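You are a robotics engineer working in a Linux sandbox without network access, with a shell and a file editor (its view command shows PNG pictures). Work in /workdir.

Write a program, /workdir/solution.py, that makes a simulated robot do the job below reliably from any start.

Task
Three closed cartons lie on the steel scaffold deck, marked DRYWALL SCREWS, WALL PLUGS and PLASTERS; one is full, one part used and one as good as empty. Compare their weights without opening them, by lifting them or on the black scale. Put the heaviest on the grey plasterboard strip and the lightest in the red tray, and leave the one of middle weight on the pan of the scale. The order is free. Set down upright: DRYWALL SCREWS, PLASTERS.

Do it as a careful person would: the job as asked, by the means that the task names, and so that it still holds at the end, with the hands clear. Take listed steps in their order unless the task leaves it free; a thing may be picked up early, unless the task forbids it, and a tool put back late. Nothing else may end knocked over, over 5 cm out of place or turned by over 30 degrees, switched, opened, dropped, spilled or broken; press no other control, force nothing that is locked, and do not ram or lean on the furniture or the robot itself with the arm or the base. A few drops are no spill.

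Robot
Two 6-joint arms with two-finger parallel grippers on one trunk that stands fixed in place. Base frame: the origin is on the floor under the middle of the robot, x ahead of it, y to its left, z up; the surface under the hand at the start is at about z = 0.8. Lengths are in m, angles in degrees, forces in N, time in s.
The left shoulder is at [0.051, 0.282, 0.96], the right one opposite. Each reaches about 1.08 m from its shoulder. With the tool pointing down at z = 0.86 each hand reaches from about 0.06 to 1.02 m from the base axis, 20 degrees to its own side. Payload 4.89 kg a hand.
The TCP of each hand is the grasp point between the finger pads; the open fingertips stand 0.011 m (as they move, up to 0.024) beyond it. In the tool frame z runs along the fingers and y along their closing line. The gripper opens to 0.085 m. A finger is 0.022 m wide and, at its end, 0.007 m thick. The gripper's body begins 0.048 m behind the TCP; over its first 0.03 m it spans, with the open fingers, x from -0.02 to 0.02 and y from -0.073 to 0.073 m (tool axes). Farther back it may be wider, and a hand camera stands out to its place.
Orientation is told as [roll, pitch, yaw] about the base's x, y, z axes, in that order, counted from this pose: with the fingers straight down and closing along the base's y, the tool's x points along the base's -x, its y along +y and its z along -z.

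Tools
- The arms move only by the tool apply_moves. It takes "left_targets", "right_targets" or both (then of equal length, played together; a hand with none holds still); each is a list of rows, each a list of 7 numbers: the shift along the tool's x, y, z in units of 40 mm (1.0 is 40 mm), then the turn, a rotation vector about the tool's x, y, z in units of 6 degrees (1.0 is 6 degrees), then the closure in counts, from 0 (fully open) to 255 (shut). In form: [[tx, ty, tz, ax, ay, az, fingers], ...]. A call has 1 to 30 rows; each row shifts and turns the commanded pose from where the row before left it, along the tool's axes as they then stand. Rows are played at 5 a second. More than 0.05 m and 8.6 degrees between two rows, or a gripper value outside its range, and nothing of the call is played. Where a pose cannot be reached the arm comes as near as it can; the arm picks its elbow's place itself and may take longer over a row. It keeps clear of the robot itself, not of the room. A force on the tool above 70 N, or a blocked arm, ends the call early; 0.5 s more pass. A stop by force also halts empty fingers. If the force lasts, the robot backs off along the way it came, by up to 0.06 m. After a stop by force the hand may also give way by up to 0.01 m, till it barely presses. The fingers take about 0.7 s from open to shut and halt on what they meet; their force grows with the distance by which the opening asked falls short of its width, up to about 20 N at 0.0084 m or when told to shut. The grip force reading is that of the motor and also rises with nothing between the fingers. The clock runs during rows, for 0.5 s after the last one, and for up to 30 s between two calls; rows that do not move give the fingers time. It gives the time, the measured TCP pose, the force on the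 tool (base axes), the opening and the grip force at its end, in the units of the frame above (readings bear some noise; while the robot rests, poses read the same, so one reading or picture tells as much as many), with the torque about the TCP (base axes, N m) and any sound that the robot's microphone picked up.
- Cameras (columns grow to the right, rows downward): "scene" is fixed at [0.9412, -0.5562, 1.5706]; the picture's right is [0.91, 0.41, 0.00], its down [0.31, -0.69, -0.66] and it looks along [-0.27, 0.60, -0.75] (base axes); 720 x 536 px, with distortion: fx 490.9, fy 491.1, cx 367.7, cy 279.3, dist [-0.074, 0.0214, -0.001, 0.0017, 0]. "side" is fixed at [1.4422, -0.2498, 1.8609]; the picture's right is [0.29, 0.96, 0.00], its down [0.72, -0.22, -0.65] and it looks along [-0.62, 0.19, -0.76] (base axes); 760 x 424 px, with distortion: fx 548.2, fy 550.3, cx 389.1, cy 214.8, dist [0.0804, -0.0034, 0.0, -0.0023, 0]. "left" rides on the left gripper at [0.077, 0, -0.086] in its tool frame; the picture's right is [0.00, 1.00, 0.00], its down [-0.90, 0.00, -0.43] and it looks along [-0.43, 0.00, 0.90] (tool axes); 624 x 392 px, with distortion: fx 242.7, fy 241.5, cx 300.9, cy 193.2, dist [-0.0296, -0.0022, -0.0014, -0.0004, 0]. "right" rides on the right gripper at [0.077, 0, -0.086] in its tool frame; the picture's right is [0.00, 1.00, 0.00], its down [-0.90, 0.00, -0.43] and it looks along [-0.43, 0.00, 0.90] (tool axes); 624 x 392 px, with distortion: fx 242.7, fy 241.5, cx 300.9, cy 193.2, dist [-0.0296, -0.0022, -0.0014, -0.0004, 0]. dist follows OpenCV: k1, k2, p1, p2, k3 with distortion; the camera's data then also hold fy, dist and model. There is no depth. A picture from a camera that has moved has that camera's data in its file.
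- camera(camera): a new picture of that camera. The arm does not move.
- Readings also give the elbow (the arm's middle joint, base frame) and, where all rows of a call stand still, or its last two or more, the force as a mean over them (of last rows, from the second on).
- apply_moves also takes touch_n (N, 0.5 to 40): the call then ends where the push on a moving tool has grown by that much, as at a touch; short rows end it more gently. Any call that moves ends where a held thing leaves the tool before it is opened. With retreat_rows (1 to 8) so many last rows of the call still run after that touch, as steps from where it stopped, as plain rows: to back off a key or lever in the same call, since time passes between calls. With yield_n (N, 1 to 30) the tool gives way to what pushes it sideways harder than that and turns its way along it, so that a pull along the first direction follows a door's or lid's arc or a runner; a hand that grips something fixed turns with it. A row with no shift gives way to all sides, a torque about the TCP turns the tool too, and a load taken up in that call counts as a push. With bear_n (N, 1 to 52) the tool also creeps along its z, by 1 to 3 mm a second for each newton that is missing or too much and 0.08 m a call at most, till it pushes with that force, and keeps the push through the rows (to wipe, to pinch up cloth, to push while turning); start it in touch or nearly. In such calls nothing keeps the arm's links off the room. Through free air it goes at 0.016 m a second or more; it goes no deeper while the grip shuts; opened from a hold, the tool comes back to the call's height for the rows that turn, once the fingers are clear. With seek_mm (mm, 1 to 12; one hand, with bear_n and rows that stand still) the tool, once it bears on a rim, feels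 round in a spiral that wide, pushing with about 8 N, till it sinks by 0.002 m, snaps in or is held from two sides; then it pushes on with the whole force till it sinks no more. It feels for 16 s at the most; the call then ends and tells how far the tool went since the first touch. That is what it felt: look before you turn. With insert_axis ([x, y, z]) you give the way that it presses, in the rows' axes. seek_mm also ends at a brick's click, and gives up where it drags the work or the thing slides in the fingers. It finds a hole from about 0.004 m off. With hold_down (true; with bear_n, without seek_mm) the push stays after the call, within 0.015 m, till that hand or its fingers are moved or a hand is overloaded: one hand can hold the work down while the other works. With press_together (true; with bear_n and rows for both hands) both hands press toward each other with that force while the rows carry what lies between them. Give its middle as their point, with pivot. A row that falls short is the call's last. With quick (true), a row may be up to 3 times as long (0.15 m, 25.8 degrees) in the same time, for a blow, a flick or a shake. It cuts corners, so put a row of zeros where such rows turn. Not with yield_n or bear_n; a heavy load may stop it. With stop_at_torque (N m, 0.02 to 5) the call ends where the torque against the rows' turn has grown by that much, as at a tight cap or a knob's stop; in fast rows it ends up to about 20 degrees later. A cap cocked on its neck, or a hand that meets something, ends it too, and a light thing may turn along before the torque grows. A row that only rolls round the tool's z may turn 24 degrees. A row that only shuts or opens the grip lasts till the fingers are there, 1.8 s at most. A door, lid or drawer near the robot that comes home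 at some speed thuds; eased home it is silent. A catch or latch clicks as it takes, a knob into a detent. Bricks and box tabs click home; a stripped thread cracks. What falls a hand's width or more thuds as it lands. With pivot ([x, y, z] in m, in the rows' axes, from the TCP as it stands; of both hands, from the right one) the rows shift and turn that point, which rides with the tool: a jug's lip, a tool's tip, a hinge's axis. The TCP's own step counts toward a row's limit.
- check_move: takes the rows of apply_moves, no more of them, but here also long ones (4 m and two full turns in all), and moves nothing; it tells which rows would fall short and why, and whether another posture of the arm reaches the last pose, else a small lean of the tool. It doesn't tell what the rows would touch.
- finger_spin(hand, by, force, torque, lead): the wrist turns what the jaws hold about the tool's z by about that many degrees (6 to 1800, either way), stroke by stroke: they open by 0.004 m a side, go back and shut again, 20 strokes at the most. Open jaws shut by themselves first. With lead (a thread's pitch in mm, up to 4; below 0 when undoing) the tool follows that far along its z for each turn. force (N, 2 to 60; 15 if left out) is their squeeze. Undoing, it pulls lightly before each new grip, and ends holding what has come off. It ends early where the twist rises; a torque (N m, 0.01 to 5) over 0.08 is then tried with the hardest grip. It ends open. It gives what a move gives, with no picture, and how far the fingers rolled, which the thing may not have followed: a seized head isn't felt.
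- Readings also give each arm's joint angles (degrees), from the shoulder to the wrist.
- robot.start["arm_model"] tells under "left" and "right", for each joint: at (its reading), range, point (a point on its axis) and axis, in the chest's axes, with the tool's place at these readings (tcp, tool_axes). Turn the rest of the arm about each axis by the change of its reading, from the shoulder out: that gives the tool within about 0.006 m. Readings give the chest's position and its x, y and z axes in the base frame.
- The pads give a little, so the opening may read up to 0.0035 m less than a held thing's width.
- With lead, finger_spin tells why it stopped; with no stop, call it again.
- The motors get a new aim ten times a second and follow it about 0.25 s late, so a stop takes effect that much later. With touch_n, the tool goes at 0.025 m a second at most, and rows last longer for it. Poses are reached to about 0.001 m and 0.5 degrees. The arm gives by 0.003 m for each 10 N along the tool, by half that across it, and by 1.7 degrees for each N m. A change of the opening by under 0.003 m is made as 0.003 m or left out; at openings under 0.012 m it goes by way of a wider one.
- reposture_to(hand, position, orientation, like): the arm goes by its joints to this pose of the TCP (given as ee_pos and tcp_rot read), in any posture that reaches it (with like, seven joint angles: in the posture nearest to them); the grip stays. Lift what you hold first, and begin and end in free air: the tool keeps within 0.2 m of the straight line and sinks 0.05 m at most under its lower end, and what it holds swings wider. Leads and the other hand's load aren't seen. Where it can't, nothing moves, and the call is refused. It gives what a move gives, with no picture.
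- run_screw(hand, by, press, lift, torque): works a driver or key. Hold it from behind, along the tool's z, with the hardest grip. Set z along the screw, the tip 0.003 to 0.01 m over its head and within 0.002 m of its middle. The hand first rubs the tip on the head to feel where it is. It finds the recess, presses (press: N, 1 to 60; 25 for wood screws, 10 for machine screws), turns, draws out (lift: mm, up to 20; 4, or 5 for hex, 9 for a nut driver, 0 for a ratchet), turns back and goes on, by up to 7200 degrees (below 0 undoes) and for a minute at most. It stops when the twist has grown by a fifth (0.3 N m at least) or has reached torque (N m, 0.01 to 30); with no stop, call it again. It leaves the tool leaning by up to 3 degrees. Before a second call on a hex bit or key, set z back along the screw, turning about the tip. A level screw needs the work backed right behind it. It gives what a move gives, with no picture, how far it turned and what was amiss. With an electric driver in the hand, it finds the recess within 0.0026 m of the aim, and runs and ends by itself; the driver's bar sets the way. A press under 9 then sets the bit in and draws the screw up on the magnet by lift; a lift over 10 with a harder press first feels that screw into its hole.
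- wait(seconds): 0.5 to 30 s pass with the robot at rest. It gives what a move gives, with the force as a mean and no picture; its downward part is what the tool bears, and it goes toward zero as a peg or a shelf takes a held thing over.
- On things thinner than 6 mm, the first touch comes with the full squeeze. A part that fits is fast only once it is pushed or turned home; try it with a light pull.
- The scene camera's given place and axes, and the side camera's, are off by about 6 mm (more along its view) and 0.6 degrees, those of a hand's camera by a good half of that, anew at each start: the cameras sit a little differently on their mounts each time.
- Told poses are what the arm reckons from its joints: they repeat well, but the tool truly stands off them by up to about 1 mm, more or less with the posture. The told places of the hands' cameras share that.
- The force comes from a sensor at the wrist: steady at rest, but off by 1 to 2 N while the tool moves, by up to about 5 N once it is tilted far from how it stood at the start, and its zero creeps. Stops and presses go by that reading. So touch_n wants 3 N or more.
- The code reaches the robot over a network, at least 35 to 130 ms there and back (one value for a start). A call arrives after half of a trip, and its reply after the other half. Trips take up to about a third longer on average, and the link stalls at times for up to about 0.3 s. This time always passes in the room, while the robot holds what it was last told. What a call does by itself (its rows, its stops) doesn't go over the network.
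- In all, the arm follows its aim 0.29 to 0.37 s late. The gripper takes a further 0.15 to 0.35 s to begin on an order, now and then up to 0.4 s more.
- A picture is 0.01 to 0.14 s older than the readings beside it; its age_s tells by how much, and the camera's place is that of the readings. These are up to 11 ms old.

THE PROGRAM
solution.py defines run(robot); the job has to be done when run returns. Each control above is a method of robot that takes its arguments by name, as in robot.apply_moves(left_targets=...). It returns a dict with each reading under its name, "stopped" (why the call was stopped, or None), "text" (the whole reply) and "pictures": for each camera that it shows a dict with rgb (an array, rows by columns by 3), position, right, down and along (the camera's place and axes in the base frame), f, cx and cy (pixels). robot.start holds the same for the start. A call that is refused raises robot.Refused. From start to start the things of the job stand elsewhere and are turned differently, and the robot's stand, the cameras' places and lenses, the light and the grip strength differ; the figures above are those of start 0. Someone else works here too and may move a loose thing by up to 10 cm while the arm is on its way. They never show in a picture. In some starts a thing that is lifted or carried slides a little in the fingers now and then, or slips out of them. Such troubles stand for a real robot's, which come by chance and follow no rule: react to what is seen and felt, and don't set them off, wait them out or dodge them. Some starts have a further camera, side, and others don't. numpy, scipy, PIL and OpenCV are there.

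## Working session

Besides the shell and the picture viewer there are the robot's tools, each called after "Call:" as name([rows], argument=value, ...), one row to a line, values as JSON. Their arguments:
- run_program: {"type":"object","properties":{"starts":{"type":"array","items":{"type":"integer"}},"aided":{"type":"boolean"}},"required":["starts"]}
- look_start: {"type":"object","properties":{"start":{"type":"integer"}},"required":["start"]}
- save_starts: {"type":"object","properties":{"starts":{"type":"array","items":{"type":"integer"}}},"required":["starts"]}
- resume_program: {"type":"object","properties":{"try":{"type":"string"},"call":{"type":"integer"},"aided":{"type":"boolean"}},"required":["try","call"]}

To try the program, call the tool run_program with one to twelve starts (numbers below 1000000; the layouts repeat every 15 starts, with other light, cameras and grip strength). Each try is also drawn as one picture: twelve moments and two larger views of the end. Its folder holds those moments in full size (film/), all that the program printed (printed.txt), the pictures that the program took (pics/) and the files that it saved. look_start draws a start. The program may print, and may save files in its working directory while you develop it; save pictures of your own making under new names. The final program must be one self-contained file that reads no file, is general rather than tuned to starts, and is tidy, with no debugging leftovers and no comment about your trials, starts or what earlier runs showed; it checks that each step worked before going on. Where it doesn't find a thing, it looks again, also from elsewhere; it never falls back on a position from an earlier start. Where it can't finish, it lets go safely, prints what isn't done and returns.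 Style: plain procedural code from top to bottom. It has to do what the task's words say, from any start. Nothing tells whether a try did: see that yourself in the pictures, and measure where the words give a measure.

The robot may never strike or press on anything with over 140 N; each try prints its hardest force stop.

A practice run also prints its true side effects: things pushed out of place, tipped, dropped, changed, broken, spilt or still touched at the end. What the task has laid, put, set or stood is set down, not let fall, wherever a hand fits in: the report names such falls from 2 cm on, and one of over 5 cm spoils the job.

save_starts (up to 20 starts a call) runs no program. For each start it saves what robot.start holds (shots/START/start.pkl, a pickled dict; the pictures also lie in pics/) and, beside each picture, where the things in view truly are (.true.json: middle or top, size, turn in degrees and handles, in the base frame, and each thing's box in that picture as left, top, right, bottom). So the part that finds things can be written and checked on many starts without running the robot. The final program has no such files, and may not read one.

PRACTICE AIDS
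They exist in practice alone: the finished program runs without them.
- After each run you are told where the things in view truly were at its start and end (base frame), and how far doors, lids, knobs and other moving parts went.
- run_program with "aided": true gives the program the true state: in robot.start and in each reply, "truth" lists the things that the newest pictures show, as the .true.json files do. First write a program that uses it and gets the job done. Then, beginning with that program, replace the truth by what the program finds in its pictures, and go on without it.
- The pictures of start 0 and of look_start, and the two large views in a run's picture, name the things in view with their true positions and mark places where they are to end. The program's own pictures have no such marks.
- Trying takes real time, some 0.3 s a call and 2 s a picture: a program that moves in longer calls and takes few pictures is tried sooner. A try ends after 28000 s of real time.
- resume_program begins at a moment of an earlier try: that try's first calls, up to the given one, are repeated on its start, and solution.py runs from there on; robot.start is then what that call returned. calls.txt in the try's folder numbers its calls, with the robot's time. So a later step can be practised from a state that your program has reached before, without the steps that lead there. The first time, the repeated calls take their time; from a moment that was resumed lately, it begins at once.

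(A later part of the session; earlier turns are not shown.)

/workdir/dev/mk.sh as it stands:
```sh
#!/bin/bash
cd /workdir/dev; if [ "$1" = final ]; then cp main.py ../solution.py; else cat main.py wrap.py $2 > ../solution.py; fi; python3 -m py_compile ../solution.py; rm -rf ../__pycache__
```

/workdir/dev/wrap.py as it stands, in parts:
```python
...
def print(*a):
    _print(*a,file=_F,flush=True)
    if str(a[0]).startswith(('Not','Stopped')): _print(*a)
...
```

```bash
cd /workdir/dev; awk 'length>120{print FILENAME": "FNR}' main.py; python3 -m pyflakes main.py 2>/dev/null; python3 - <<'E'
import ast,re
s=open('main.py').read(); t=ast.parse(s)
names=[n.name for n in t.body if isinstance(n,ast.FunctionDef)]+[x.id for n in t.body if isinstance(n,ast.Assign) for tt in n.targets for x in ast.walk(tt) if isinstance(x,ast.Name)]
print('unused:',[n for n in names if len(re.findall(r'\b'+n+r'\b',s))<2])
for f in t.body:
    if isinstance(f,ast.FunctionDef):
        st={x.id for x in ast.walk(f) if isinstance(x,ast.Name) and isinstance(x.ctx,ast.Store)}|{a.arg for a in f.args.args}
        ld={x.id for x in ast.walk(f) if isinstance(x,ast.Name) and isinstance(x.ctx,ast.Load)}
        if st-ld-{'_'}: print(f.name,st-ld)
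E
grep -n "#" main.py | grep -v "# ------" | cut -c1-170; grep -n "truth\|open(\|print(" main.py; diff main_v6.py main.py
```

```text
unused: []
16:STRIP, SCALE, TRAY = PLACES = ('plasterboard strip', 'scale', 'red tray')  # from heaviest to lightest
21:CLUTTER_HEIGHT = 0.075  # of the tools that lie about
23:TOLERANCE = {STRIP: (0.055, 0.018), SCALE: (0.025, 0.025), TRAY: (0.05, 0.04)}  # of a carton's middle, along and across
24:PAN_OFFSET = 0.018  # from the scale's middle to the middle of its pan, away from the display
27:# Colours are (brightness, redness). A carton's print: its ink and the lengths of its three lines of text.
30:# The printed faces (the top and both long sides), each as its rightward, upward and outward direction.
37:SHOULDER, ARM_LENGTH = np.array([0.06, 0.42, 0.96]), 0.812  # of the left arm; the right one is its mirror image
38:GENTLE_SQUEEZE = 0.003  # by how much the jaws are first set narrower than a carton
39:FIRM_GRIP = 25  # N, the hardest grip on a carton
40:OVERLAPS = (0.047, 0.039, 0.031, 0.023, 0.015)  # how far the fingertips may reach down a carton's sides
41:SLIDE_ALLOWANCE = OVERLAPS[0]  # a carried carton may slide right out of the fingers before it touches anything
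42:LEAST_ROOM = 0.004  # between the gripper and other things
43:# Stations of the left hand as (x, y, z, yaw). A survey goes on to its later rounds while something is missing.
48:DETOUR_COST, AWKWARD_COST = 10, 25  # against about 1 for leaning the gripper by 15 degrees
286:    if face.walls is not None:  # the tray's outline is the foot of its near walls and the rim of its far ones
695:    for name in CARTONS:  # from large to small, as a small carton's model also matches part of a larger print
803:        if is_tipped(carton):  # held far from its middle, it would swing in the fingers when turned
847:    costs += 10 * np.maximum(poses[:, 0, 2], 0)  # with its top facing away, a carton is hard to stand up
968:    for steps in (1, 2, 3):  # a dented carton is narrower
989:    # The short move down shows that nothing bears the carton, and leaves the sensor lagging as in the empty reading.
1005:    while holding(S, hand) and 0.006 < height() < before - 0.003:  # a slide in the fingers also feels like a touch
1028:        if not travel(S, hand, origin @ job.grasp):  # out of the cameras' way, to measure the place
1043:        high = tool_of(S.now, hand)[2, 3] + 0.05  # the carton may hang lower than it should
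1087:        print('Stopped early:', trouble)
1095:            print(f'Not done: {name} was not found')
1097:            print(f'Not done: {name} is not sorted, as not all cartons were weighed')
1100:            print(f'{outcome}: {name} ({max(S.weights[name], 0):.1f} N) to the {place}')
39c39
< FIRM_GRIP = 25  # N, for a carton with something in it
---
> FIRM_GRIP = 25  # N, the hardest grip on a carton
41c41
< SLIDE_ALLOWANCE = 0.03  # how far a carried carton may slide down in the fingers without touching anything
---
> SLIDE_ALLOWANCE = OVERLAPS[0]  # a carried carton may slide right out of the fingers before it touches anything
692c692
<     doubtful = S.unsettled | {name for name in CARTONS if name in S.things and not stands_upright(S.things, name)}
---
>     S.unsettled |= {name for name in CARTONS if name in S.things and not stands_upright(S.things, name)}
695,703c695,702
<     for name in CARTONS:
<         seen = [] if name in doubtful else find_upright(S, views, name, WORK_MIDDLE, WORK_RADIUS, earlier.get(name))
<         if len(seen) > 1:
<             S.things[name] = seen[0].pose
<             for other in seen[1:]:
<                 offsets.setdefault(other.view.camera, []).append(seen[0].pose[:3, 3] - other.pose[:3, 3])
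<     S.mounts.update({camera: np.mean(found, 0) for camera, found in offsets.items() if camera not in S.mounts})
<     for name in sorted(CARTONS, key=lambda name: name not in S.things):
<         pose = S.things[name] if name in S.things else find_fallen(S.things, views, name, least_likeness)
---
>     for name in CARTONS:  # from large to small, as a small carton's model also matches part of a larger print
>         known = earlier.get(name)
>         seen = [] if name in S.unsettled else find_upright(S, views, name, WORK_MIDDLE, WORK_RADIUS, known)
>         pose = seen[0].pose if len(seen) > 1 else find_fallen(S.things, views, name, least_likeness)
>         for other in seen[1:]:
>             offsets.setdefault(other.view.camera, []).append(pose[:3, 3] - other.pose[:3, 3])
>         if pose is None and known is not None and any(evidence_for(view, name, known, 0.75) > 4 for view in views):
>             pose = known
707a707
>     S.mounts.update({camera: np.mean(found, 0) for camera, found in offsets.items() if camera not in S.mounts})
968,969c968,972
<     set_jaws(S, hand, job.width - GENTLE_SQUEEZE)
<     if not holding(S, hand) or abs(S.now[hand + '_width'] - job.width) > 0.005:
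---
>     for steps in (1, 2, 3):  # a dented carton is narrower
>         set_jaws(S, hand, job.width - steps * GENTLE_SQUEEZE)
>         if holding(S, hand):
>             break
>     if not holding(S, hand) or S.now[hand + '_width'] > job.width + 0.005:
981c984,985
<     if max(first_feel, S.weights.get(job.name, 0)) > 2:
---
>     expected = S.weights.get(job.name, first_feel)
>     if expected > 2.5:
983c987
<         further = np.clip(0.001 + squeeze * (FIRM_GRIP / max(force, 1) - 1), 0.003, 0.009)
---
>         further = np.clip(0.001 + squeeze * (min(5 * expected, FIRM_GRIP) / max(force, 1) - 1), 0.003, 0.009)
1039c1043,1044
<         if not travel(S, hand, target):
---
>         high = tool_of(S.now, hand)[2, 3] + 0.05  # the carton may hang lower than it should
>         if not (move_up(S, hand, 0.05, 0.02) and travel(S, hand, at_height(target, high))):
```

```bash
cd /workdir/dev; cp main.py main_v8.py; ./mk.sh final; cmp main.py ../solution.py && echo same
```

```text
same
```

Call:
run_program(starts=[135,136,137,138,139,140,141,142,143,144,145,146])

```text
start 135: the program ran to its end; ended at 294 s after 158 calls; force stops 0; side effects: none; picture: runs/020_start135/film.png
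truly, at the start (base frame, m): drywall screw box middle [0.676, -0.043, 0.84], turned -178.0 degrees; plasterboard strip middle [0.873, -0.022, 0.81], turned -122.0 degrees; plaster box middle [0.571, 0.085, 0.83], turned 172.0 degrees; reject tray middle [0.88, -0.29, 0.825], turned 0.0 degrees; wall plug box middle [0.686, -0.217, 0.83], turned -90.0 degrees; bench scale pan top [0.67, 0.288, 0.818], turned 0.0 degrees; grinder wheel middle [0.685, -0.348, 0.851], turned to -0.0 degrees (shut 0.0, open 360.0); angle grinder switch middle [0.594, -0.448, 0.877], turned to -0.0 degrees (shut 0.0, open 60.0); bench scale middle [0.67, 0.27, 0.809], turned 0.0 degrees; angle grinder middle [0.596, -0.467, 0.836], turned 67.0 degrees; bench scale tare button middle [0.725, 0.184, 0.819], slid to -0.0 (shut 0.0, open 0.002); cordless screwdriver chuck middle [0.796, 0.428, 0.824], turned to -0.0 degrees (shut 0.0, open 360.0); battery pack middle [0.536, -0.573, 0.845], turned 67.0 degrees
truly, at the end (base frame, m): drywall screw box middle [0.874, -0.023, 0.856], turned -120.0 degrees; plasterboard strip middle [0.873, -0.022, 0.81], turned -122.0 degrees; plaster box middle [0.883, -0.291, 0.834], turned -179.0 degrees; reject tray middle [0.88, -0.29, 0.825], turned 0.0 degrees; wall plug box middle [0.671, 0.286, 0.848], turned -90.0 degrees; grinder wheel middle [0.685, -0.348, 0.851], turned to -0.0 degrees (shut 0.0, open 360.0); angle grinder switch middle [0.594, -0.448, 0.877], turned to -0.0 degrees (shut 0.0, open 60.0); bench scale middle [0.67, 0.27, 0.809], turned 0.0 degrees; bench scale tare button middle [0.725, 0.184, 0.819], slid to -0.0 (shut 0.0, open 0.002); angle grinder middle [0.596, -0.467, 0.836], turned 67.0 degrees
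truly, parts that move: grinder wheel turns from 0 (shut) to 360 (open) degrees: -0 at the start, -0 to -0 on the way, -0 at the end; angle grinder switch turns from 0 (shut) to 60 (open) degrees: -0 at the start, -0 to -0 on the way, -0 at the end; bench scale tare button slides from 0 (shut) to 2 (open) mm: -0 at the start, -0 to -0 on the way, -0 at the end; cordless screwdriver chuck turns from 0 (shut) to 360 (open) degrees: -0 at the start, -0 to -0 on the way, -0 at the end; screwdriver direction switch turns from 0 (shut) to 60 (open) degrees: -0 at the start, -0 to -0 on the way, -0 at the end; cordless screwdriver run button slides from 0 (shut) to 4 (open) mm: -0 at the start, -0 to -0 on the way, -0 at the end; pack A catch turns from 0 (shut) to 28 (open) degrees: -0 at the start, -0 to -0 on the way, -0 at the end
Done: DRYWALL SCREWS (11.2 N) to the plasterboard strip
Done: WALL PLUGS (4.8 N) to the scale
Done: PLASTERS (0.4 N) to the red tray

start 136: the program ran to its end; ended at 287 s after 161 calls; force stops 0; side effects: none; picture: runs/020_start136/film.png
truly, at the start (base frame, m): drywall screw box middle [0.64, 0.02, 0.84], turned 0.0 degrees; plasterboard strip middle [0.873, 0.028, 0.81], turned -122.0 degrees; plaster box middle [0.58, 0.119, 0.83], turned 35.0 degrees; reject tray middle [0.88, -0.24, 0.825], turned 0.0 degrees; wall plug box middle [0.696, -0.095, 0.83], turned -3.0 degrees; bench scale pan top [0.67, 0.338, 0.818], turned 0.0 degrees; angle grinder switch middle [0.594, -0.398, 0.877], turned to -0.0 degrees (shut 0.0, open 60.0); grinder wheel middle [0.685, -0.298, 0.851], turned to -0.0 degrees (shut 0.0, open 360.0); angle grinder middle [0.596, -0.417, 0.836], turned 67.0 degrees; battery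 pack middle [0.536, -0.523, 0.845], turned 67.0 degrees; grinding disc middle [0.772, -0.427, 0.803], turned 30.0 degrees; bench scale middle [0.67, 0.32, 0.809], turned 0.0 degrees; bench scale tare button middle [0.725, 0.234, 0.819], slid to -0.0 (shut 0.0, open 0.002); pack A catch middle [0.516, -0.572, 0.844], turned to -0.0 degrees (shut 0.0, open 28.0); tape measure middle [0.905, -0.454, 0.818], turned -40.0 degrees
truly, at the end (base frame, m): drywall screw box middle [0.875, 0.029, 0.856], turned 60.0 degrees; plasterboard strip middle [0.873, 0.028, 0.81], turned -122.0 degrees; plaster box middle [0.886, -0.239, 0.834], turned 0.0 degrees; reject tray middle [0.88, -0.24, 0.825], turned 0.0 degrees; wall plug box middle [0.672, 0.336, 0.848], turned 0.0 degrees; bench scale pan top [0.67, 0.338, 0.818], turned 0.0 degrees; angle grinder switch middle [0.594, -0.398, 0.877], turned to -0.0 degrees (shut 0.0, open 60.0); grinder wheel middle [0.685, -0.298, 0.851], turned to -0.0 degrees (shut 0.0, open 360.0); angle grinder middle [0.596, -0.417, 0.836], turned 67.0 degrees; bench scale middle [0.67, 0.32, 0.809], turned 0.0 degrees; bench scale tare button middle [0.725, 0.234, 0.819], slid to -0.0 (shut 0.0, open 0.002); battery pack middle [0.536, -0.523, 0.845], turned 67.0 degrees
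truly, parts that move: angle grinder switch turns from 0 (shut) to 60 (open) degrees: -0 at the start, -0 to -0 on the way, -0 at the end; grinder wheel turns from 0 (shut) to 360 (open) degrees: -0 at the start, -0 to -0 on the way, -0 at the end; bench scale tare button slides from 0 (shut) to 2 (open) mm: -0 at the start, -0 to -0 on the way, -0 at the end; pack A catch turns from 0 (shut) to 28 (open) degrees: -0 at the start, -0 to -0 on the way, -0 at the end; screwdriver direction switch turns from 0 (shut) to 60 (open) degrees: -0 at the start, -0 to -0 on the way, -0 at the end; cordless screwdriver run button slides from 0 (shut) to 4 (open) mm: -0 at the start, -0 to -0 on the way, -0 at the end; cordless screwdriver chuck turns from 0 (shut) to 360 (open) degrees: -0 at the start, -0 to -0 on the way, -0 at the end
Done: DRYWALL SCREWS (11.0 N) to the plasterboard strip
Done: WALL PLUGS (5.3 N) to the scale
Done: PLASTERS (0.3 N) to the red tray

start 137: the program ran to its end; ended at 293 s after 161 calls; force stops 0; side effects: none; picture: runs/020_start137/film.png
truly, at the start (base frame, m): drywall screw box middle [0.489, 0.012, 0.84], turned 129.0 degrees; plasterboard strip middle [0.773, 0.028, 0.81], turned -122.0 degrees; plaster box middle [0.469, 0.148, 0.83], turned 15.0 degrees; reject tray middle [0.78, -0.24, 0.825], turned 0.0 degrees; wall plug box middle [0.585, -0.137, 0.83], turned -91.0 degrees; bench scale pan top [0.57, 0.338, 0.818], turned 0.0 degrees; grinder wheel middle [0.585, -0.298, 0.851], turned to -0.0 degrees (shut 0.0, open 360.0); angle grinder switch middle [0.494, -0.398, 0.877], turned to -0.0 degrees (shut 0.0, open 60.0); bench scale tare button middle [0.625, 0.234, 0.819], slid to -0.0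 (shut 0.0, open 0.002); bench scale middle [0.57, 0.32, 0.809], turned 0.0 degrees; angle grinder middle [0.496, -0.417, 0.836], turned 67.0 degrees; grinding disc middle [0.672, -0.427, 0.803], turned 30.0 degrees; battery pack middle [0.436, -0.523, 0.845], turned 67.0 degrees; screwdriver direction switch middle [0.768, 0.431, 0.855], turned to -0.0 degrees (shut 0.0, open 60.0); tape measure middle [0.805, -0.454, 0.818], turned -40.0 degrees; cordless screwdriver chuck middle [0.696, 0.478, 0.824], turned to -0.0 degrees (shut 0.0, open 360.0)
truly, at the end (base frame, m): drywall screw box middle [0.773, 0.027, 0.856], turned -121.0 degrees; plasterboard strip middle [0.773, 0.028, 0.81], turned -122.0 degrees; plaster box middle [0.782, -0.242, 0.834], turned 0.0 degrees; reject tray middle [0.78, -0.24, 0.825], turned 0.0 degrees; wall plug box middle [0.574, 0.336, 0.848], turned -90.0 degrees; bench scale pan top [0.57, 0.338, 0.818], turned 0.0 degrees; grinder wheel middle [0.585, -0.298, 0.851], turned to -0.0 degrees (shut 0.0, open 360.0); angle grinder switch middle [0.494, -0.398, 0.877], turned to -0.0 degrees (shut 0.0, open 60.0); bench scale tare button middle [0.625, 0.234, 0.819], slid to -0.0 (shut 0.0, open 0.002); bench scale middle [0.57, 0.32, 0.809], turned 0.0 degrees; angle grinder middle [0.496, -0.417, 0.836], turned 67.0 degrees; screwdriver direction switch middle [0.768, 0.431, 0.855], turned to -0.0 degrees (shut 0.0, open 60.0); grinding disc middle [0.672, -0.427, 0.803], turned 30.0 degrees; cordless screwdriver chuck middle [0.696, 0.478, 0.824], turned to -0.0 degrees (shut 0.0, open 360.0); steel square middle [0.76, -0.064, 0.802], turned -22.0 degrees; battery pack middle [0.436, -0.523, 0.845], turned 67.0 degrees
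truly, parts that move: grinder wheel turns from 0 (shut) to 360 (open) degrees: -0 at the start, -0 to -0 on the way, -0 at the end; angle grinder switch turns from 0 (shut) to 60 (open) degrees: -0 at the start, -0 to -0 on the way, -0 at the end; bench scale tare button slides from 0 (shut) to 2 (open) mm: -0 at the start, -0 to -0 on the way, -0 at the end; screwdriver direction switch turns from 0 (shut) to 60 (open) degrees: -0 at the start, -0 to -0 on the way, -0 at the end; cordless screwdriver chuck turns from 0 (shut) to 360 (open) degrees: -0 at the start, -0 to -0 on the way, -0 at the end; cordless screwdriver run button slides from 0 (shut) to 4 (open) mm: -0 at the start, -0 to -0 on the way, -0 at the end; pack A catch turns from 0 (shut) to 28 (open) degrees: -0 at the start, -0 to -0 on the way, -0 at the end
Done: DRYWALL SCREWS (11.0 N) to the plasterboard strip
Done: WALL PLUGS (4.8 N) to the scale
Done: PLASTERS (0.2 N) to the red tray

start 138: the program ran to its end; ended at 283 s after 158 calls; force stops 0; side effects: none; picture: runs/020_start138/film.png
truly, at the start (base frame, m): drywall screw box middle [0.613, 0.02, 0.84], turned -145.0 degrees; plasterboard strip middle [0.823, 0.028, 0.81], turned -122.0 degrees; plaster box middle [0.661, 0.145, 0.83], turned 160.0 degrees; reject tray middle [0.83, -0.24, 0.825], turned 0.0 degrees; wall plug box middle [0.52, -0.106, 0.83], turned 1.0 degrees; bench scale pan top [0.62, 0.338, 0.818], turned 0.0 degrees; grinder wheel middle [0.635, -0.298, 0.851], turned to -0.0 degrees (shut 0.0, open 360.0); angle grinder switch middle [0.544, -0.398, 0.877], turned to -0.0 degrees (shut 0.0, open 60.0); bench scale tare button middle [0.675, 0.234, 0.819], slid to -0.0 (shut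 0.0, open 0.002); bench scale middle [0.62, 0.32, 0.809], turned 0.0 degrees; angle grinder middle [0.546, -0.417, 0.836], turned 67.0 degrees; screwdriver direction switch middle [0.818, 0.431, 0.855], turned to -0.0 degrees (shut 0.0, open 60.0); cordless screwdriver chuck middle [0.746, 0.478, 0.824], turned to -0.0 degrees (shut 0.0, open 360.0); battery pack middle [0.486, -0.523, 0.845], turned 67.0 degrees; grinding disc middle [0.722, -0.427, 0.803], turned 30.0 degrees; cordless screwdriver run button middle [0.825, 0.457, 0.824], slid to -0.0 (shut 0.0, open 0.004)
truly, at the end (base frame, m): drywall screw box middle [0.822, 0.027, 0.856], turned -120.0 degrees; plasterboard strip middle [0.823, 0.028, 0.81], turned -122.0 degrees; plaster box middle [0.832, -0.24, 0.834], turned -180.0 degrees; reject tray middle [0.83, -0.24, 0.825], turned 0.0 degrees; wall plug box middle [0.623, 0.338, 0.848], turned 1.0 degrees; bench scale pan top [0.62, 0.338, 0.818], turned 0.0 degrees; grinder wheel middle [0.635, -0.298, 0.851], turned to -0.0 degrees (shut 0.0, open 360.0); angle grinder switch middle [0.544, -0.398, 0.877], turned to -0.0 degrees (shut 0.0, open 60.0); bench scale tare button middle [0.675, 0.234, 0.819], slid to -0.0 (shut 0.0, open 0.002); angle grinder middle [0.546, -0.417, 0.836], turned 67.0 degrees; bench scale middle [0.62, 0.32, 0.809], turned 0.0 degrees; grinding disc middle [0.722, -0.427, 0.803], turned 30.0 degrees; battery pack middle [0.486, -0.523, 0.845], turned 67.0 degrees; screwdriver direction switch middle [0.818, 0.431, 0.855], turned to -0.0 degrees (shut 0.0, open 60.0)
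truly, parts that move: grinder wheel turns from 0 (shut) to 360 (open) degrees: -0 at the start, -0 to -0 on the way, -0 at the end; angle grinder switch turns from 0 (shut) to 60 (open) degrees: -0 at the start, -0 to -0 on the way, -0 at the end; bench scale tare button slides from 0 (shut) to 2 (open) mm: -0 at the start, -0 to -0 on the way, -0 at the end; screwdriver direction switch turns from 0 (shut) to 60 (open) degrees: -0 at the start, -0 to -0 on the way, -0 at the end; cordless screwdriver chuck turns from 0 (shut) to 360 (open) degrees: -0 at the start, -0 to -0 on the way, -0 at the end; cordless screwdriver run button slides from 0 (shut) to 4 (open) mm: -0 at the start, -0 to -0 on the way, -0 at the end; pack A catch turns from 0 (shut) to 28 (open) degrees: -0 at the start, -0 to -0 on the way, -0 at the end
Done: DRYWALL SCREWS (10.9 N) to the plasterboard strip
Done: WALL PLUGS (4.8 N) to the scale
Done: PLASTERS (0.8 N) to the red tray

start 139: the program ran to its end; ended at 294 s after 161 calls; force stops 0; side effects: none; picture: runs/020_start139/film.png
truly, at the start (base frame, m): drywall screw box middle [0.609, -0.078, 0.84], turned 39.0 degrees; plasterboard strip middle [0.873, -0.072, 0.81], turned -122.0 degrees; plaster box middle [0.844, 0.164, 0.83], turned -149.0 degrees; reject tray middle [0.88, -0.34, 0.825], turned 0.0 degrees; wall plug box middle [0.59, -0.226, 0.83], turned 79.0 degrees; bench scale pan top [0.67, 0.238, 0.818], turned 0.0 degrees; bench scale middle [0.67, 0.22, 0.809], turned 0.0 degrees; bench scale tare button middle [0.725, 0.134, 0.819], slid to -0.0 (shut 0.0, open 0.002); grinder wheel middle [0.685, -0.398, 0.851], turned to -0.0 degrees (shut 0.0, open 360.0); cordless screwdriver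 chuck middle [0.796, 0.378, 0.824], turned to -0.0 degrees (shut 0.0, open 360.0); screwdriver direction switch middle [0.868, 0.331, 0.855], turned to -0.0 degrees (shut 0.0, open 60.0); angle grinder switch middle [0.594, -0.498, 0.877], turned to -0.0 degrees (shut 0.0, open 60.0); angle grinder middle [0.596, -0.517, 0.836], turned 67.0 degrees; cordless screwdriver run button middle [0.875, 0.357, 0.824], slid to -0.0 (shut 0.0, open 0.004); cordless screwdriver middle [0.894, 0.343, 0.824], turned 144.0 degrees; steel square middle [0.86, -0.164, 0.802], turned -22.0 degrees
truly, at the end (base frame, m): drywall screw box middle [0.874, -0.07, 0.856], turned 60.0 degrees; plasterboard strip middle [0.873, -0.072, 0.81], turned -122.0 degrees; plaster box middle [0.878, -0.34, 0.834], turned -179.0 degrees; reject tray middle [0.88, -0.34, 0.825], turned 0.0 degrees; wall plug box middle [0.672, 0.238, 0.848], turned 90.0 degrees; bench scale middle [0.67, 0.22, 0.809], turned 0.0 degrees; grinder wheel middle [0.685, -0.398, 0.851], turned to -0.0 degrees (shut 0.0, open 360.0); bench scale tare button middle [0.725, 0.134, 0.819], slid to -0.0 (shut 0.0, open 0.002); angle grinder switch middle [0.594, -0.498, 0.877], turned to -0.0 degrees (shut 0.0, open 60.0); angle grinder middle [0.596, -0.517, 0.836], turned 67.0 degrees; cordless screwdriver chuck middle [0.796, 0.378, 0.824], turned to -0.0 degrees (shut 0.0, open 360.0); screwdriver direction switch middle [0.868, 0.331, 0.855], turned to -0.0 degrees (shut 0.0, open 60.0)
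truly, parts that move: bench scale tare button slides from 0 (shut) to 2 (open) mm: -0 at the start, -0 to -0 on the way, -0 at the end; grinder wheel turns from 0 (shut) to 360 (open) degrees: -0 at the start, -0 to -0 on the way, -0 at the end; cordless screwdriver chuck turns from 0 (shut) to 360 (open) degrees: -0 at the start, -0 to -0 on the way, -0 at the end; screwdriver direction switch turns from 0 (shut) to 60 (open) degrees: -0 at the start, -0 to -0 on the way, -0 at the end; angle grinder switch turns from 0 (shut) to 60 (open) degrees: -0 at the start, -0 to -0 on the way, -0 at the end; cordless screwdriver run button slides from 0 (shut) to 4 (open) mm: -0 at the start, -0 to -0 on the way, -0 at the end; pack A catch turns from 0 (shut) to 28 (open) degrees: -0 at the start, -0 to -0 on the way, -0 at the end
Done: DRYWALL SCREWS (10.8 N) to the plasterboard strip
Done: WALL PLUGS (4.5 N) to the scale
Done: PLASTERS (0.7 N) to the red tray

start 140: the program ran to its end; ended at 277 s after 159 calls; force stops 0; side effects: none; picture: runs/020_start140/film.png
truly, at the start (base frame, m): drywall screw box middle [0.558, 0.021, 0.84], turned 58.0 degrees; plasterboard strip middle [0.823, 0.028, 0.81], turned -122.0 degrees; plaster box middle [0.645, 0.146, 0.83], turned -175.0 degrees; reject tray middle [0.83, -0.24, 0.825], turned 0.0 degrees; wall plug box middle [0.562, -0.17, 0.83], turned 163.0 degrees; bench scale pan top [0.62, 0.338, 0.818], turned 0.0 degrees; bench scale middle [0.62, 0.32, 0.809], turned 0.0 degrees; screwdriver direction switch middle [0.818, 0.431, 0.855], turned to -0.0 degrees (shut 0.0, open 60.0); cordless screwdriver chuck middle [0.746, 0.478, 0.824], turned to -0.0 degrees (shut 0.0, open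 360.0); grinder wheel middle [0.635, -0.298, 0.851], turned to -0.0 degrees (shut 0.0, open 360.0); bench scale tare button middle [0.675, 0.234, 0.819], slid to -0.0 (shut 0.0, open 0.002); angle grinder switch middle [0.544, -0.398, 0.877], turned to -0.0 degrees (shut 0.0, open 60.0); cordless screwdriver run button middle [0.825, 0.457, 0.824], slid to -0.0 (shut 0.0, open 0.004); cordless screwdriver middle [0.844, 0.443, 0.824], turned 144.0 degrees; angle grinder middle [0.546, -0.417, 0.836], turned 67.0 degrees; hammer middle [0.865, 0.56, 0.815], turned 138.0 degrees
truly, at the end (base frame, m): drywall screw box middle [0.822, 0.028, 0.856], turned 60.0 degrees; plasterboard strip middle [0.823, 0.028, 0.81], turned -122.0 degrees; plaster box middle [0.83, -0.24, 0.834], turned -179.0 degrees; reject tray middle [0.83, -0.24, 0.825], turned 0.0 degrees; wall plug box middle [0.623, 0.338, 0.848], turned -180.0 degrees; bench scale pan top [0.62, 0.338, 0.818], turned 0.0 degrees; grinder wheel middle [0.635, -0.298, 0.851], turned to -0.0 degrees (shut 0.0, open 360.0); angle grinder switch middle [0.544, -0.398, 0.877], turned to -0.0 degrees (shut 0.0, open 60.0); bench scale tare button middle [0.675, 0.234, 0.819], slid to -0.0 (shut 0.0, open 0.002); angle grinder middle [0.546, -0.417, 0.836], turned 67.0 degrees; bench scale middle [0.62, 0.32, 0.809], turned 0.0 degrees; grinding disc middle [0.722, -0.427, 0.803], turned 30.0 degrees; battery pack middle [0.486, -0.523, 0.845], turned 67.0 degrees; screwdriver direction switch middle [0.818, 0.431, 0.855], turned to -0.0 degrees (shut 0.0, open 60.0)
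truly, parts that move: screwdriver direction switch turns from 0 (shut) to 60 (open) degrees: -0 at the start, -0 to -0 on the way, -0 at the end; cordless screwdriver chuck turns from 0 (shut) to 360 (open) degrees: -0 at the start, -0 to -0 on the way, -0 at the end; grinder wheel turns from 0 (shut) to 360 (open) degrees: -0 at the start, -0 to -0 on the way, -0 at the end; bench scale tare button slides from 0 (shut) to 2 (open) mm: -0 at the start, -0 to -0 on the way, -0 at the end; angle grinder switch turns from 0 (shut) to 60 (open) degrees: -0 at the start, -0 to -0 on the way, -0 at the end; cordless screwdriver run button slides from 0 (shut) to 4 (open) mm: -0 at the start, -0 to -0 on the way, -0 at the end; pack A catch turns from 0 (shut) to 28 (open) degrees: -0 at the start, -0 to -0 on the way, -0 at the end
Done: DRYWALL SCREWS (10.9 N) to the plasterboard strip
Done: WALL PLUGS (4.7 N) to the scale
Done: PLASTERS (0.7 N) to the red tray

start 141: the program ran to its end; ended at 301 s after 159 calls; force stops 0; side effects: none; picture: runs/020_start141/film.png
truly, at the start (base frame, m): drywall screw box middle [0.68, -0.061, 0.84], turned -2.0 degrees; plasterboard strip middle [0.873, -0.072, 0.81], turned -122.0 degrees; plaster box middle [0.718, 0.036, 0.83], turned -88.0 degrees; reject tray middle [0.88, -0.34, 0.825], turned 0.0 degrees; wall plug box middle [0.583, -0.229, 0.83], turned 19.0 degrees; bench scale pan top [0.67, 0.238, 0.818], turned 0.0 degrees; angle grinder switch middle [0.594, -0.498, 0.877], turned to -0.0 degrees (shut 0.0, open 60.0); grinder wheel middle [0.685, -0.398, 0.851], turned to -0.0 degrees (shut 0.0, open 360.0); angle grinder middle [0.596, -0.517, 0.836], turned 67.0 degrees; bench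 scale middle [0.67, 0.22, 0.809], turned 0.0 degrees; battery pack middle [0.536, -0.623, 0.845], turned 67.0 degrees; bench scale tare button middle [0.725, 0.134, 0.819], slid to -0.0 (shut 0.0, open 0.002); grinding disc middle [0.772, -0.527, 0.803], turned 30.0 degrees; pack A catch middle [0.516, -0.672, 0.844], turned to -0.0 degrees (shut 0.0, open 28.0); cordless screwdriver chuck middle [0.796, 0.378, 0.824], turned to -0.0 degrees (shut 0.0, open 360.0)
truly, at the end (base frame, m): drywall screw box middle [0.872, -0.072, 0.856], turned 60.0 degrees; plasterboard strip middle [0.873, -0.072, 0.81], turned -122.0 degrees; plaster box middle [0.877, -0.345, 0.834], turned -89.0 degrees; reject tray middle [0.88, -0.34, 0.825], turned 0.0 degrees; wall plug box middle [0.672, 0.237, 0.848], turned 0.0 degrees; bench scale pan top [0.67, 0.238, 0.818], turned 0.0 degrees; bench scale middle [0.67, 0.22, 0.809], turned 0.0 degrees; grinder wheel middle [0.685, -0.398, 0.851], turned to -0.0 degrees (shut 0.0, open 360.0); bench scale tare button middle [0.725, 0.134, 0.819], slid to -0.0 (shut 0.0, open 0.002); angle grinder switch middle [0.594, -0.498, 0.877], turned to -0.0 degrees (shut 0.0, open 60.0); angle grinder middle [0.596, -0.517, 0.836], turned 67.0 degrees; cordless screwdriver chuck middle [0.796, 0.378, 0.824], turned to -0.0 degrees (shut 0.0, open 360.0); screwdriver direction switch middle [0.868, 0.331, 0.855], turned to -0.0 degrees (shut 0.0, open 60.0)
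truly, parts that move: angle grinder switch turns from 0 (shut) to 60 (open) degrees: -0 at the start, -0 to -0 on the way, -0 at the end; grinder wheel turns from 0 (shut) to 360 (open) degrees: -0 at the start, -0 to -0 on the way, -0 at the end; bench scale tare button slides from 0 (shut) to 2 (open) mm: -0 at the start, -0 to -0 on the way, -0 at the end; pack A catch turns from 0 (shut) to 28 (open) degrees: -0 at the start, -0 to -0 on the way, -0 at the end; cordless screwdriver chuck turns from 0 (shut) to 360 (open) degrees: -0 at the start, -0 to -0 on the way, -0 at the end; screwdriver direction switch turns from 0 (shut) to 60 (open) degrees: -0 at the start, -0 to -0 on the way, -0 at the end; cordless screwdriver run button slides from 0 (shut) to 4 (open) mm: -0 at the start, -0 to -0 on the way, -0 at the end
Done: DRYWALL SCREWS (11.2 N) to the plasterboard strip
Done: WALL PLUGS (4.7 N) to the scale
Done: PLASTERS (0.3 N) to the red tray

start 142: the program ran to its end; ended at 442 s after 243 calls; force stops 0; side effects: none; picture: runs/020_start142/film.png
truly, at the start (base frame, m): drywall screw box middle [0.678, 0.023, 0.84], turned -40.0 degrees; plasterboard strip middle [0.873, 0.028, 0.81], turned -122.0 degrees; plaster box middle [0.681, 0.145, 0.83], turned -17.0 degrees; reject tray middle [0.88, -0.24, 0.825], turned 0.0 degrees; wall plug box middle [0.618, -0.123, 0.83], turned -1.0 degrees; bench scale pan top [0.67, 0.338, 0.818], turned 0.0 degrees; bench scale middle [0.67, 0.32, 0.809], turned 0.0 degrees; cordless screwdriver chuck middle [0.796, 0.478, 0.824], turned to -0.0 degrees (shut 0.0, open 360.0); screwdriver direction switch middle [0.868, 0.431, 0.855], turned to -0.0 degrees (shut 0.0,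 open 60.0); bench scale tare button middle [0.725, 0.234, 0.819], slid to -0.0 (shut 0.0, open 0.002); cordless screwdriver run button middle [0.875, 0.457, 0.824], slid to -0.0 (shut 0.0, open 0.004); cordless screwdriver middle [0.894, 0.443, 0.824], turned 144.0 degrees; grinder wheel middle [0.685, -0.298, 0.851], turned to -0.0 degrees (shut 0.0, open 360.0); angle grinder switch middle [0.594, -0.398, 0.877], turned to -0.0 degrees (shut 0.0, open 60.0); angle grinder middle [0.596, -0.417, 0.836], turned 67.0 degrees; hammer middle [0.915, 0.56, 0.815], turned 138.0 degrees
truly, at the end (base frame, m): drywall screw box middle [0.872, 0.029, 0.856], turned 59.0 degrees; plasterboard strip middle [0.873, 0.028, 0.81], turned -122.0 degrees; plaster box middle [0.881, -0.239, 0.834], turned 0.0 degrees; reject tray middle [0.88, -0.24, 0.825], turned 0.0 degrees; wall plug box middle [0.672, 0.337, 0.848], turned 0.0 degrees; bench scale pan top [0.67, 0.338, 0.818], turned 0.0 degrees; angle grinder switch middle [0.594, -0.398, 0.877], turned to -0.0 degrees (shut 0.0, open 60.0); grinder wheel middle [0.685, -0.298, 0.851], turned to -0.0 degrees (shut 0.0, open 360.0); angle grinder middle [0.596, -0.417, 0.836], turned 67.0 degrees; bench scale middle [0.67, 0.32, 0.809], turned 0.0 degrees; bench scale tare button middle [0.725, 0.234, 0.819], slid to -0.0 (shut 0.0, open 0.002); battery pack middle [0.536, -0.523, 0.845], turned 67.0 degrees
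truly, parts that move: cordless screwdriver chuck turns from 0 (shut) to 360 (open) degrees: -0 at the start, -0 to -0 on the way, -0 at the end; screwdriver direction switch turns from 0 (shut) to 60 (open) degrees: -0 at the start, -0 to -0 on the way, -0 at the end; bench scale tare button slides from 0 (shut) to 2 (open) mm: -0 at the start, -0 to -0 on the way, -0 at the end; cordless screwdriver run button slides from 0 (shut) to 4 (open) mm: -0 at the start, -0 to -0 on the way, -0 at the end; grinder wheel turns from 0 (shut) to 360 (open) degrees: -0 at the start, -0 to -0 on the way, -0 at the end; angle grinder switch turns from 0 (shut) to 60 (open) degrees: -0 at the start, -0 to -0 on the way, -0 at the end; pack A catch turns from 0 (shut) to 28 (open) degrees: -0 at the start, -0 to -0 on the way, -0 at the end
Done: DRYWALL SCREWS (10.6 N) to the plasterboard strip
Done: WALL PLUGS (5.3 N) to the scale
Done: PLASTERS (0.0 N) to the red tray

start 143: the program ran to its end; ended at 342 s after 192 calls; force stops 0; side effects: none; picture: runs/020_start143/film.png
truly, at the start (base frame, m): drywall screw box middle [0.514, 0.026, 0.84], turned 124.0 degrees; plasterboard strip middle [0.773, 0.028, 0.81], turned -122.0 degrees; plaster box middle [0.515, 0.151, 0.83], turned 9.0 degrees; reject tray middle [0.78, -0.24, 0.825], turned 0.0 degrees; wall plug box middle [0.492, -0.156, 0.83], turned -175.0 degrees; bench scale pan top [0.57, 0.338, 0.818], turned 0.0 degrees; grinder wheel middle [0.585, -0.298, 0.851], turned to -0.0 degrees (shut 0.0, open 360.0); angle grinder switch middle [0.494, -0.398, 0.877], turned to -0.0 degrees (shut 0.0, open 60.0); angle grinder middle [0.496, -0.417, 0.836], turned 67.0 degrees; bench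 scale middle [0.57, 0.32, 0.809], turned 0.0 degrees; bench scale tare button middle [0.625, 0.234, 0.819], slid to -0.0 (shut 0.0, open 0.002); screwdriver direction switch middle [0.768, 0.431, 0.855], turned to -0.0 degrees (shut 0.0, open 60.0); cordless screwdriver chuck middle [0.696, 0.478, 0.824], turned to -0.0 degrees (shut 0.0, open 360.0); cordless screwdriver run button middle [0.775, 0.457, 0.824], slid to -0.0 (shut 0.0, open 0.004); cordless screwdriver middle [0.794, 0.443, 0.824], turned 144.0 degrees; grinding disc middle [0.672, -0.427, 0.803], turned 30.0 degrees
truly, at the end (base frame, m): drywall screw box middle [0.774, 0.028, 0.856], turned -120.0 degrees; plasterboard strip middle [0.773, 0.028, 0.81], turned -122.0 degrees; plaster box middle [0.781, -0.241, 0.834], turned 0.0 degrees; reject tray middle [0.78, -0.24, 0.825], turned 0.0 degrees; wall plug box middle [0.573, 0.336, 0.848], turned -180.0 degrees; bench scale pan top [0.57, 0.338, 0.818], turned 0.0 degrees; grinder wheel middle [0.585, -0.298, 0.851], turned to -0.0 degrees (shut 0.0, open 360.0); angle grinder switch middle [0.494, -0.398, 0.877], turned to -0.0 degrees (shut 0.0, open 60.0); bench scale tare button middle [0.625, 0.234, 0.819], slid to -0.0 (shut 0.0, open 0.002); bench scale middle [0.57, 0.32, 0.809], turned 0.0 degrees; angle grinder middle [0.496, -0.417, 0.836], turned 67.0 degrees; screwdriver direction switch middle [0.768, 0.431, 0.855], turned to -0.0 degrees (shut 0.0, open 60.0); grinding disc middle [0.672, -0.427, 0.803], turned 30.0 degrees; cordless screwdriver chuck middle [0.696, 0.478, 0.824], turned to -0.0 degrees (shut 0.0, open 360.0); steel square middle [0.76, -0.064, 0.802], turned -22.0 degrees; battery pack middle [0.436, -0.523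, 0.845], turned 67.0 degrees
truly, parts that move: grinder wheel turns from 0 (shut) to 360 (open) degrees: -0 at the start, -0 to -0 on the way, -0 at the end; angle grinder switch turns from 0 (shut) to 60 (open) degrees: -0 at the start, -0 to -0 on the way, -0 at the end; bench scale tare button slides from 0 (shut) to 2 (open) mm: -0 at the start, -0 to -0 on the way, -0 at the end; screwdriver direction switch turns from 0 (shut) to 60 (open) degrees: -0 at the start, -0 to -0 on the way, -0 at the end; cordless screwdriver chuck turns from 0 (shut) to 360 (open) degrees: -0 at the start, -0 to -0 on the way, -0 at the end; cordless screwdriver run button slides from 0 (shut) to 4 (open) mm: -0 at the start, -0 to -0 on the way, -0 at the end; pack A catch turns from 0 (shut) to 28 (open) degrees: -0 at the start, -0 to -0 on the way, -0 at the end
Done: DRYWALL SCREWS (10.8 N) to the plasterboard strip
Done: WALL PLUGS (5.2 N) to the scale
Done: PLASTERS (0.4 N) to the red tray

start 144: the program ran to its end; ended at 453 s after 241 calls; force stops 0; side effects: none; picture: runs/020_start144/film.png
truly, at the start (base frame, m): drywall screw box middle [0.566, -0.026, 0.84], turned -164.0 degrees; plasterboard strip middle [0.823, -0.022, 0.81], turned -122.0 degrees; plaster box middle [0.79, 0.201, 0.83], turned -31.0 degrees; reject tray middle [0.83, -0.29, 0.825], turned 0.0 degrees; wall plug box middle [0.656, -0.186, 0.83], turned -100.0 degrees; bench scale pan top [0.62, 0.288, 0.818], turned 0.0 degrees; grinder wheel middle [0.635, -0.348, 0.851], turned to -0.0 degrees (shut 0.0, open 360.0); angle grinder switch middle [0.544, -0.448, 0.877], turned to -0.0 degrees (shut 0.0, open 60.0); angle grinder middle [0.546, -0.467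, 0.836], turned 67.0 degrees; bench scale middle [0.62, 0.27, 0.809], turned 0.0 degrees; bench scale tare button middle [0.675, 0.184, 0.819], slid to -0.0 (shut 0.0, open 0.002); grinding disc middle [0.722, -0.477, 0.803], turned 30.0 degrees; battery pack middle [0.486, -0.573, 0.845], turned 67.0 degrees; steel square middle [0.81, -0.114, 0.802], turned -22.0 degrees; cordless screwdriver chuck middle [0.746, 0.428, 0.824], turned to -0.0 degrees (shut 0.0, open 360.0); screwdriver direction switch middle [0.818, 0.381, 0.855], turned to -0.0 degrees (shut 0.0, open 60.0)
truly, at the end (base frame, m): drywall screw box middle [0.823, -0.018, 0.856], turned -119.0 degrees; plasterboard strip middle [0.823, -0.022, 0.81], turned -122.0 degrees; plaster box middle [0.831, -0.291, 0.834], turned 0.0 degrees; reject tray middle [0.83, -0.29, 0.825], turned 0.0 degrees; wall plug box middle [0.62, 0.288, 0.848], turned -90.0 degrees; bench scale pan top [0.62, 0.288, 0.818], turned 0.0 degrees; grinder wheel middle [0.635, -0.348, 0.851], turned to -0.0 degrees (shut 0.0, open 360.0); bench scale middle [0.62, 0.27, 0.809], turned 0.0 degrees; bench scale tare button middle [0.675, 0.184, 0.819], slid to -0.0 (shut 0.0, open 0.002); angle grinder switch middle [0.544, -0.448, 0.877], turned to -0.0 degrees (shut 0.0, open 60.0); angle grinder middle [0.546, -0.467, 0.836], turned 67.0 degrees; screwdriver direction switch middle [0.818, 0.381, 0.855], turned to -0.0 degrees (shut 0.0, open 60.0); cordless screwdriver chuck middle [0.746, 0.428, 0.824], turned to -0.0 degrees (shut 0.0, open 360.0); steel square middle [0.811, -0.114, 0.802], turned -22.0 degrees
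truly, parts that move: grinder wheel turns from 0 (shut) to 360 (open) degrees: -0 at the start, -0 to -0 on the way, -0 at the end; angle grinder switch turns from 0 (shut) to 60 (open) degrees: -0 at the start, -0 to -0 on the way, -0 at the end; bench scale tare button slides from 0 (shut) to 2 (open) mm: -0 at the start, -0 to -0 on the way, -0 at the end; cordless screwdriver chuck turns from 0 (shut) to 360 (open) degrees: -0 at the start, -0 to -0 on the way, -0 at the end; screwdriver direction switch turns from 0 (shut) to 60 (open) degrees: -0 at the start, -0 to -0 on the way, -0 at the end; cordless screwdriver run button slides from 0 (shut) to 4 (open) mm: -0 at the start, -0 to -0 on the way, -0 at the end; pack A catch turns from 0 (shut) to 28 (open) degrees: -0 at the start, -0 to -0 on the way, -0 at the end
Done: DRYWALL SCREWS (11.1 N) to the plasterboard strip
Done: WALL PLUGS (5.0 N) to the scale
Done: PLASTERS (0.2 N) to the red tray

start 145: the program ran to its end; ended at 302 s after 164 calls; force stops 0; side effects: none; picture: runs/020_start145/film.png
truly, at the start (base frame, m): drywall screw box middle [0.526, -0.067, 0.84], turned 175.0 degrees; plasterboard strip middle [0.823, -0.072, 0.81], turned -122.0 degrees; plaster box middle [0.65, 0.02, 0.83], turned 76.0 degrees; reject tray middle [0.83, -0.34, 0.825], turned 0.0 degrees; wall plug box middle [0.533, -0.187, 0.83], turned 97.0 degrees; bench scale pan top [0.62, 0.238, 0.818], turned 0.0 degrees; grinder wheel middle [0.635, -0.398, 0.851], turned to -0.0 degrees (shut 0.0, open 360.0); angle grinder switch middle [0.544, -0.498, 0.877], turned to -0.0 degrees (shut 0.0, open 60.0); angle grinder middle [0.546, -0.517, 0.836], turned 67.0 degrees; bench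 scale tare button middle [0.675, 0.134, 0.819], slid to -0.0 (shut 0.0, open 0.002); bench scale middle [0.62, 0.22, 0.809], turned 0.0 degrees; battery pack middle [0.486, -0.623, 0.845], turned 67.0 degrees; grinding disc middle [0.722, -0.527, 0.803], turned 30.0 degrees; steel square middle [0.81, -0.164, 0.802], turned -22.0 degrees; pack A catch middle [0.466, -0.672, 0.844], turned to -0.0 degrees (shut 0.0, open 28.0)
truly, at the end (base frame, m): drywall screw box middle [0.823, -0.072, 0.856], turned -120.0 degrees; plasterboard strip middle [0.823, -0.072, 0.81], turned -122.0 degrees; plaster box middle [0.828, -0.341, 0.834], turned 91.0 degrees; reject tray middle [0.83, -0.34, 0.825], turned 0.0 degrees; wall plug box middle [0.622, 0.238, 0.848], turned 90.0 degrees; bench scale middle [0.62, 0.22, 0.809], turned 0.0 degrees; grinder wheel middle [0.635, -0.398, 0.851], turned to -0.0 degrees (shut 0.0, open 360.0); bench scale tare button middle [0.675, 0.134, 0.819], slid to -0.0 (shut 0.0, open 0.002); angle grinder switch middle [0.544, -0.498, 0.877], turned to -0.0 degrees (shut 0.0, open 60.0); cordless screwdriver chuck middle [0.746, 0.378, 0.824], turned to -0.0 degrees (shut 0.0, open 360.0); screwdriver direction switch middle [0.818, 0.331, 0.855], turned to -0.0 degrees (shut 0.0, open 60.0); angle grinder middle [0.546, -0.517, 0.836], turned 67.0 degrees; steel square middle [0.81, -0.164, 0.802], turned -22.0 degrees; cordless screwdriver run button middle [0.825, 0.357, 0.824], slid to -0.0 (shut 0.0, open 0.004)
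truly, parts that move: grinder wheel turns from 0 (shut) to 360 (open) degrees: -0 at the start, -0 to -0 on the way, -0 at the end; angle grinder switch turns from 0 (shut) to 60 (open) degrees: -0 at the start, -0 to -0 on the way, -0 at the end; bench scale tare button slides from 0 (shut) to 2 (open) mm: -0 at the start, -0 to -0 on the way, -0 at the end; pack A catch turns from 0 (shut) to 28 (open) degrees: -0 at the start, -0 to -0 on the way, -0 at the end; screwdriver direction switch turns from 0 (shut) to 60 (open) degrees: -0 at the start, -0 to -0 on the way, -0 at the end; cordless screwdriver run button slides from 0 (shut) to 4 (open) mm: -0 at the start, -0 to -0 on the way, -0 at the end; cordless screwdriver chuck turns from 0 (shut) to 360 (open) degrees: -0 at the start, -0 to -0 on the way, -0 at the end
Done: DRYWALL SCREWS (11.0 N) to the plasterboard strip
Done: WALL PLUGS (4.5 N) to the scale
Done: PLASTERS (0.7 N) to the red tray

start 146: the program ran to its end; ended at 290 s after 159 calls; force stops 0; side effects: none; picture: runs/020_start146/film.png
truly, at the start (base frame, m): drywall screw box middle [0.624, -0.051, 0.84], turned -6.0 degrees; plasterboard strip middle [0.823, -0.022, 0.81], turned -122.0 degrees; plaster box middle [0.626, 0.07, 0.83], turned 102.0 degrees; reject tray middle [0.83, -0.29, 0.825], turned 0.0 degrees; wall plug box middle [0.537, -0.182, 0.83], turned 43.0 degrees; bench scale pan top [0.62, 0.288, 0.818], turned 0.0 degrees; grinder wheel middle [0.635, -0.348, 0.851], turned to -0.0 degrees (shut 0.0, open 360.0); bench scale middle [0.62, 0.27, 0.809], turned 0.0 degrees; bench scale tare button middle [0.675, 0.184, 0.819], slid to -0.0 (shut 0.0, open 0.002); angle grinder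 switch middle [0.544, -0.448, 0.877], turned to -0.0 degrees (shut 0.0, open 60.0); angle grinder middle [0.546, -0.467, 0.836], turned 67.0 degrees; steel square middle [0.81, -0.114, 0.802], turned -22.0 degrees; cordless screwdriver chuck middle [0.746, 0.428, 0.824], turned to -0.0 degrees (shut 0.0, open 360.0); screwdriver direction switch middle [0.818, 0.381, 0.855], turned to -0.0 degrees (shut 0.0, open 60.0); grinding disc middle [0.722, -0.477, 0.803], turned 30.0 degrees; battery pack middle [0.486, -0.573, 0.845], turned 67.0 degrees
truly, at the end (base frame, m): drywall screw box middle [0.824, -0.021, 0.856], turned 60.0 degrees; plasterboard strip middle [0.823, -0.022, 0.81], turned -122.0 degrees; plaster box middle [0.832, -0.291, 0.834], turned 90.0 degrees; reject tray middle [0.83, -0.29, 0.825], turned 0.0 degrees; wall plug box middle [0.621, 0.29, 0.848], turned 0.0 degrees; bench scale pan top [0.62, 0.288, 0.818], turned 0.0 degrees; grinder wheel middle [0.635, -0.348, 0.851], turned to -0.0 degrees (shut 0.0, open 360.0); bench scale middle [0.62, 0.27, 0.809], turned 0.0 degrees; bench scale tare button middle [0.675, 0.184, 0.819], slid to -0.0 (shut 0.0, open 0.002); angle grinder switch middle [0.544, -0.448, 0.877], turned to -0.0 degrees (shut 0.0, open 60.0); angle grinder middle [0.546, -0.467, 0.836], turned 67.0 degrees; screwdriver direction switch middle [0.818, 0.381, 0.855], turned to -0.0 degrees (shut 0.0, open 60.0); cordless screwdriver chuck middle [0.746, 0.428, 0.824], turned to -0.0 degrees (shut 0.0, open 360.0); steel square middle [0.811, -0.114, 0.802], turned -22.0 degrees
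truly, parts that move: grinder wheel turns from 0 (shut) to 360 (open) degrees: -0 at the start, -0 to -0 on the way, -0 at the end; bench scale tare button slides from 0 (shut) to 2 (open) mm: -0 at the start, -0 to -0 on the way, -0 at the end; angle grinder switch turns from 0 (shut) to 60 (open) degrees: -0 at the start, -0 to -0 on the way, -0 at the end; cordless screwdriver chuck turns from 0 (shut) to 360 (open) degrees: -0 at the start, -0 to -0 on the way, -0 at the end; screwdriver direction switch turns from 0 (shut) to 60 (open) degrees: -0 at the start, -0 to -0 on the way, -0 at the end; cordless screwdriver run button slides from 0 (shut) to 4 (open) mm: -0 at the start, -0 to -0 on the way, -0 at the end; pack A catch turns from 0 (shut) to 28 (open) degrees: -0 at the start, -0 to -0 on the way, -0 at the end
Done: DRYWALL SCREWS (10.7 N) to the plasterboard strip
Done: WALL PLUGS (5.7 N) to the scale
Done: PLASTERS (0.4 N) to the red tray
```

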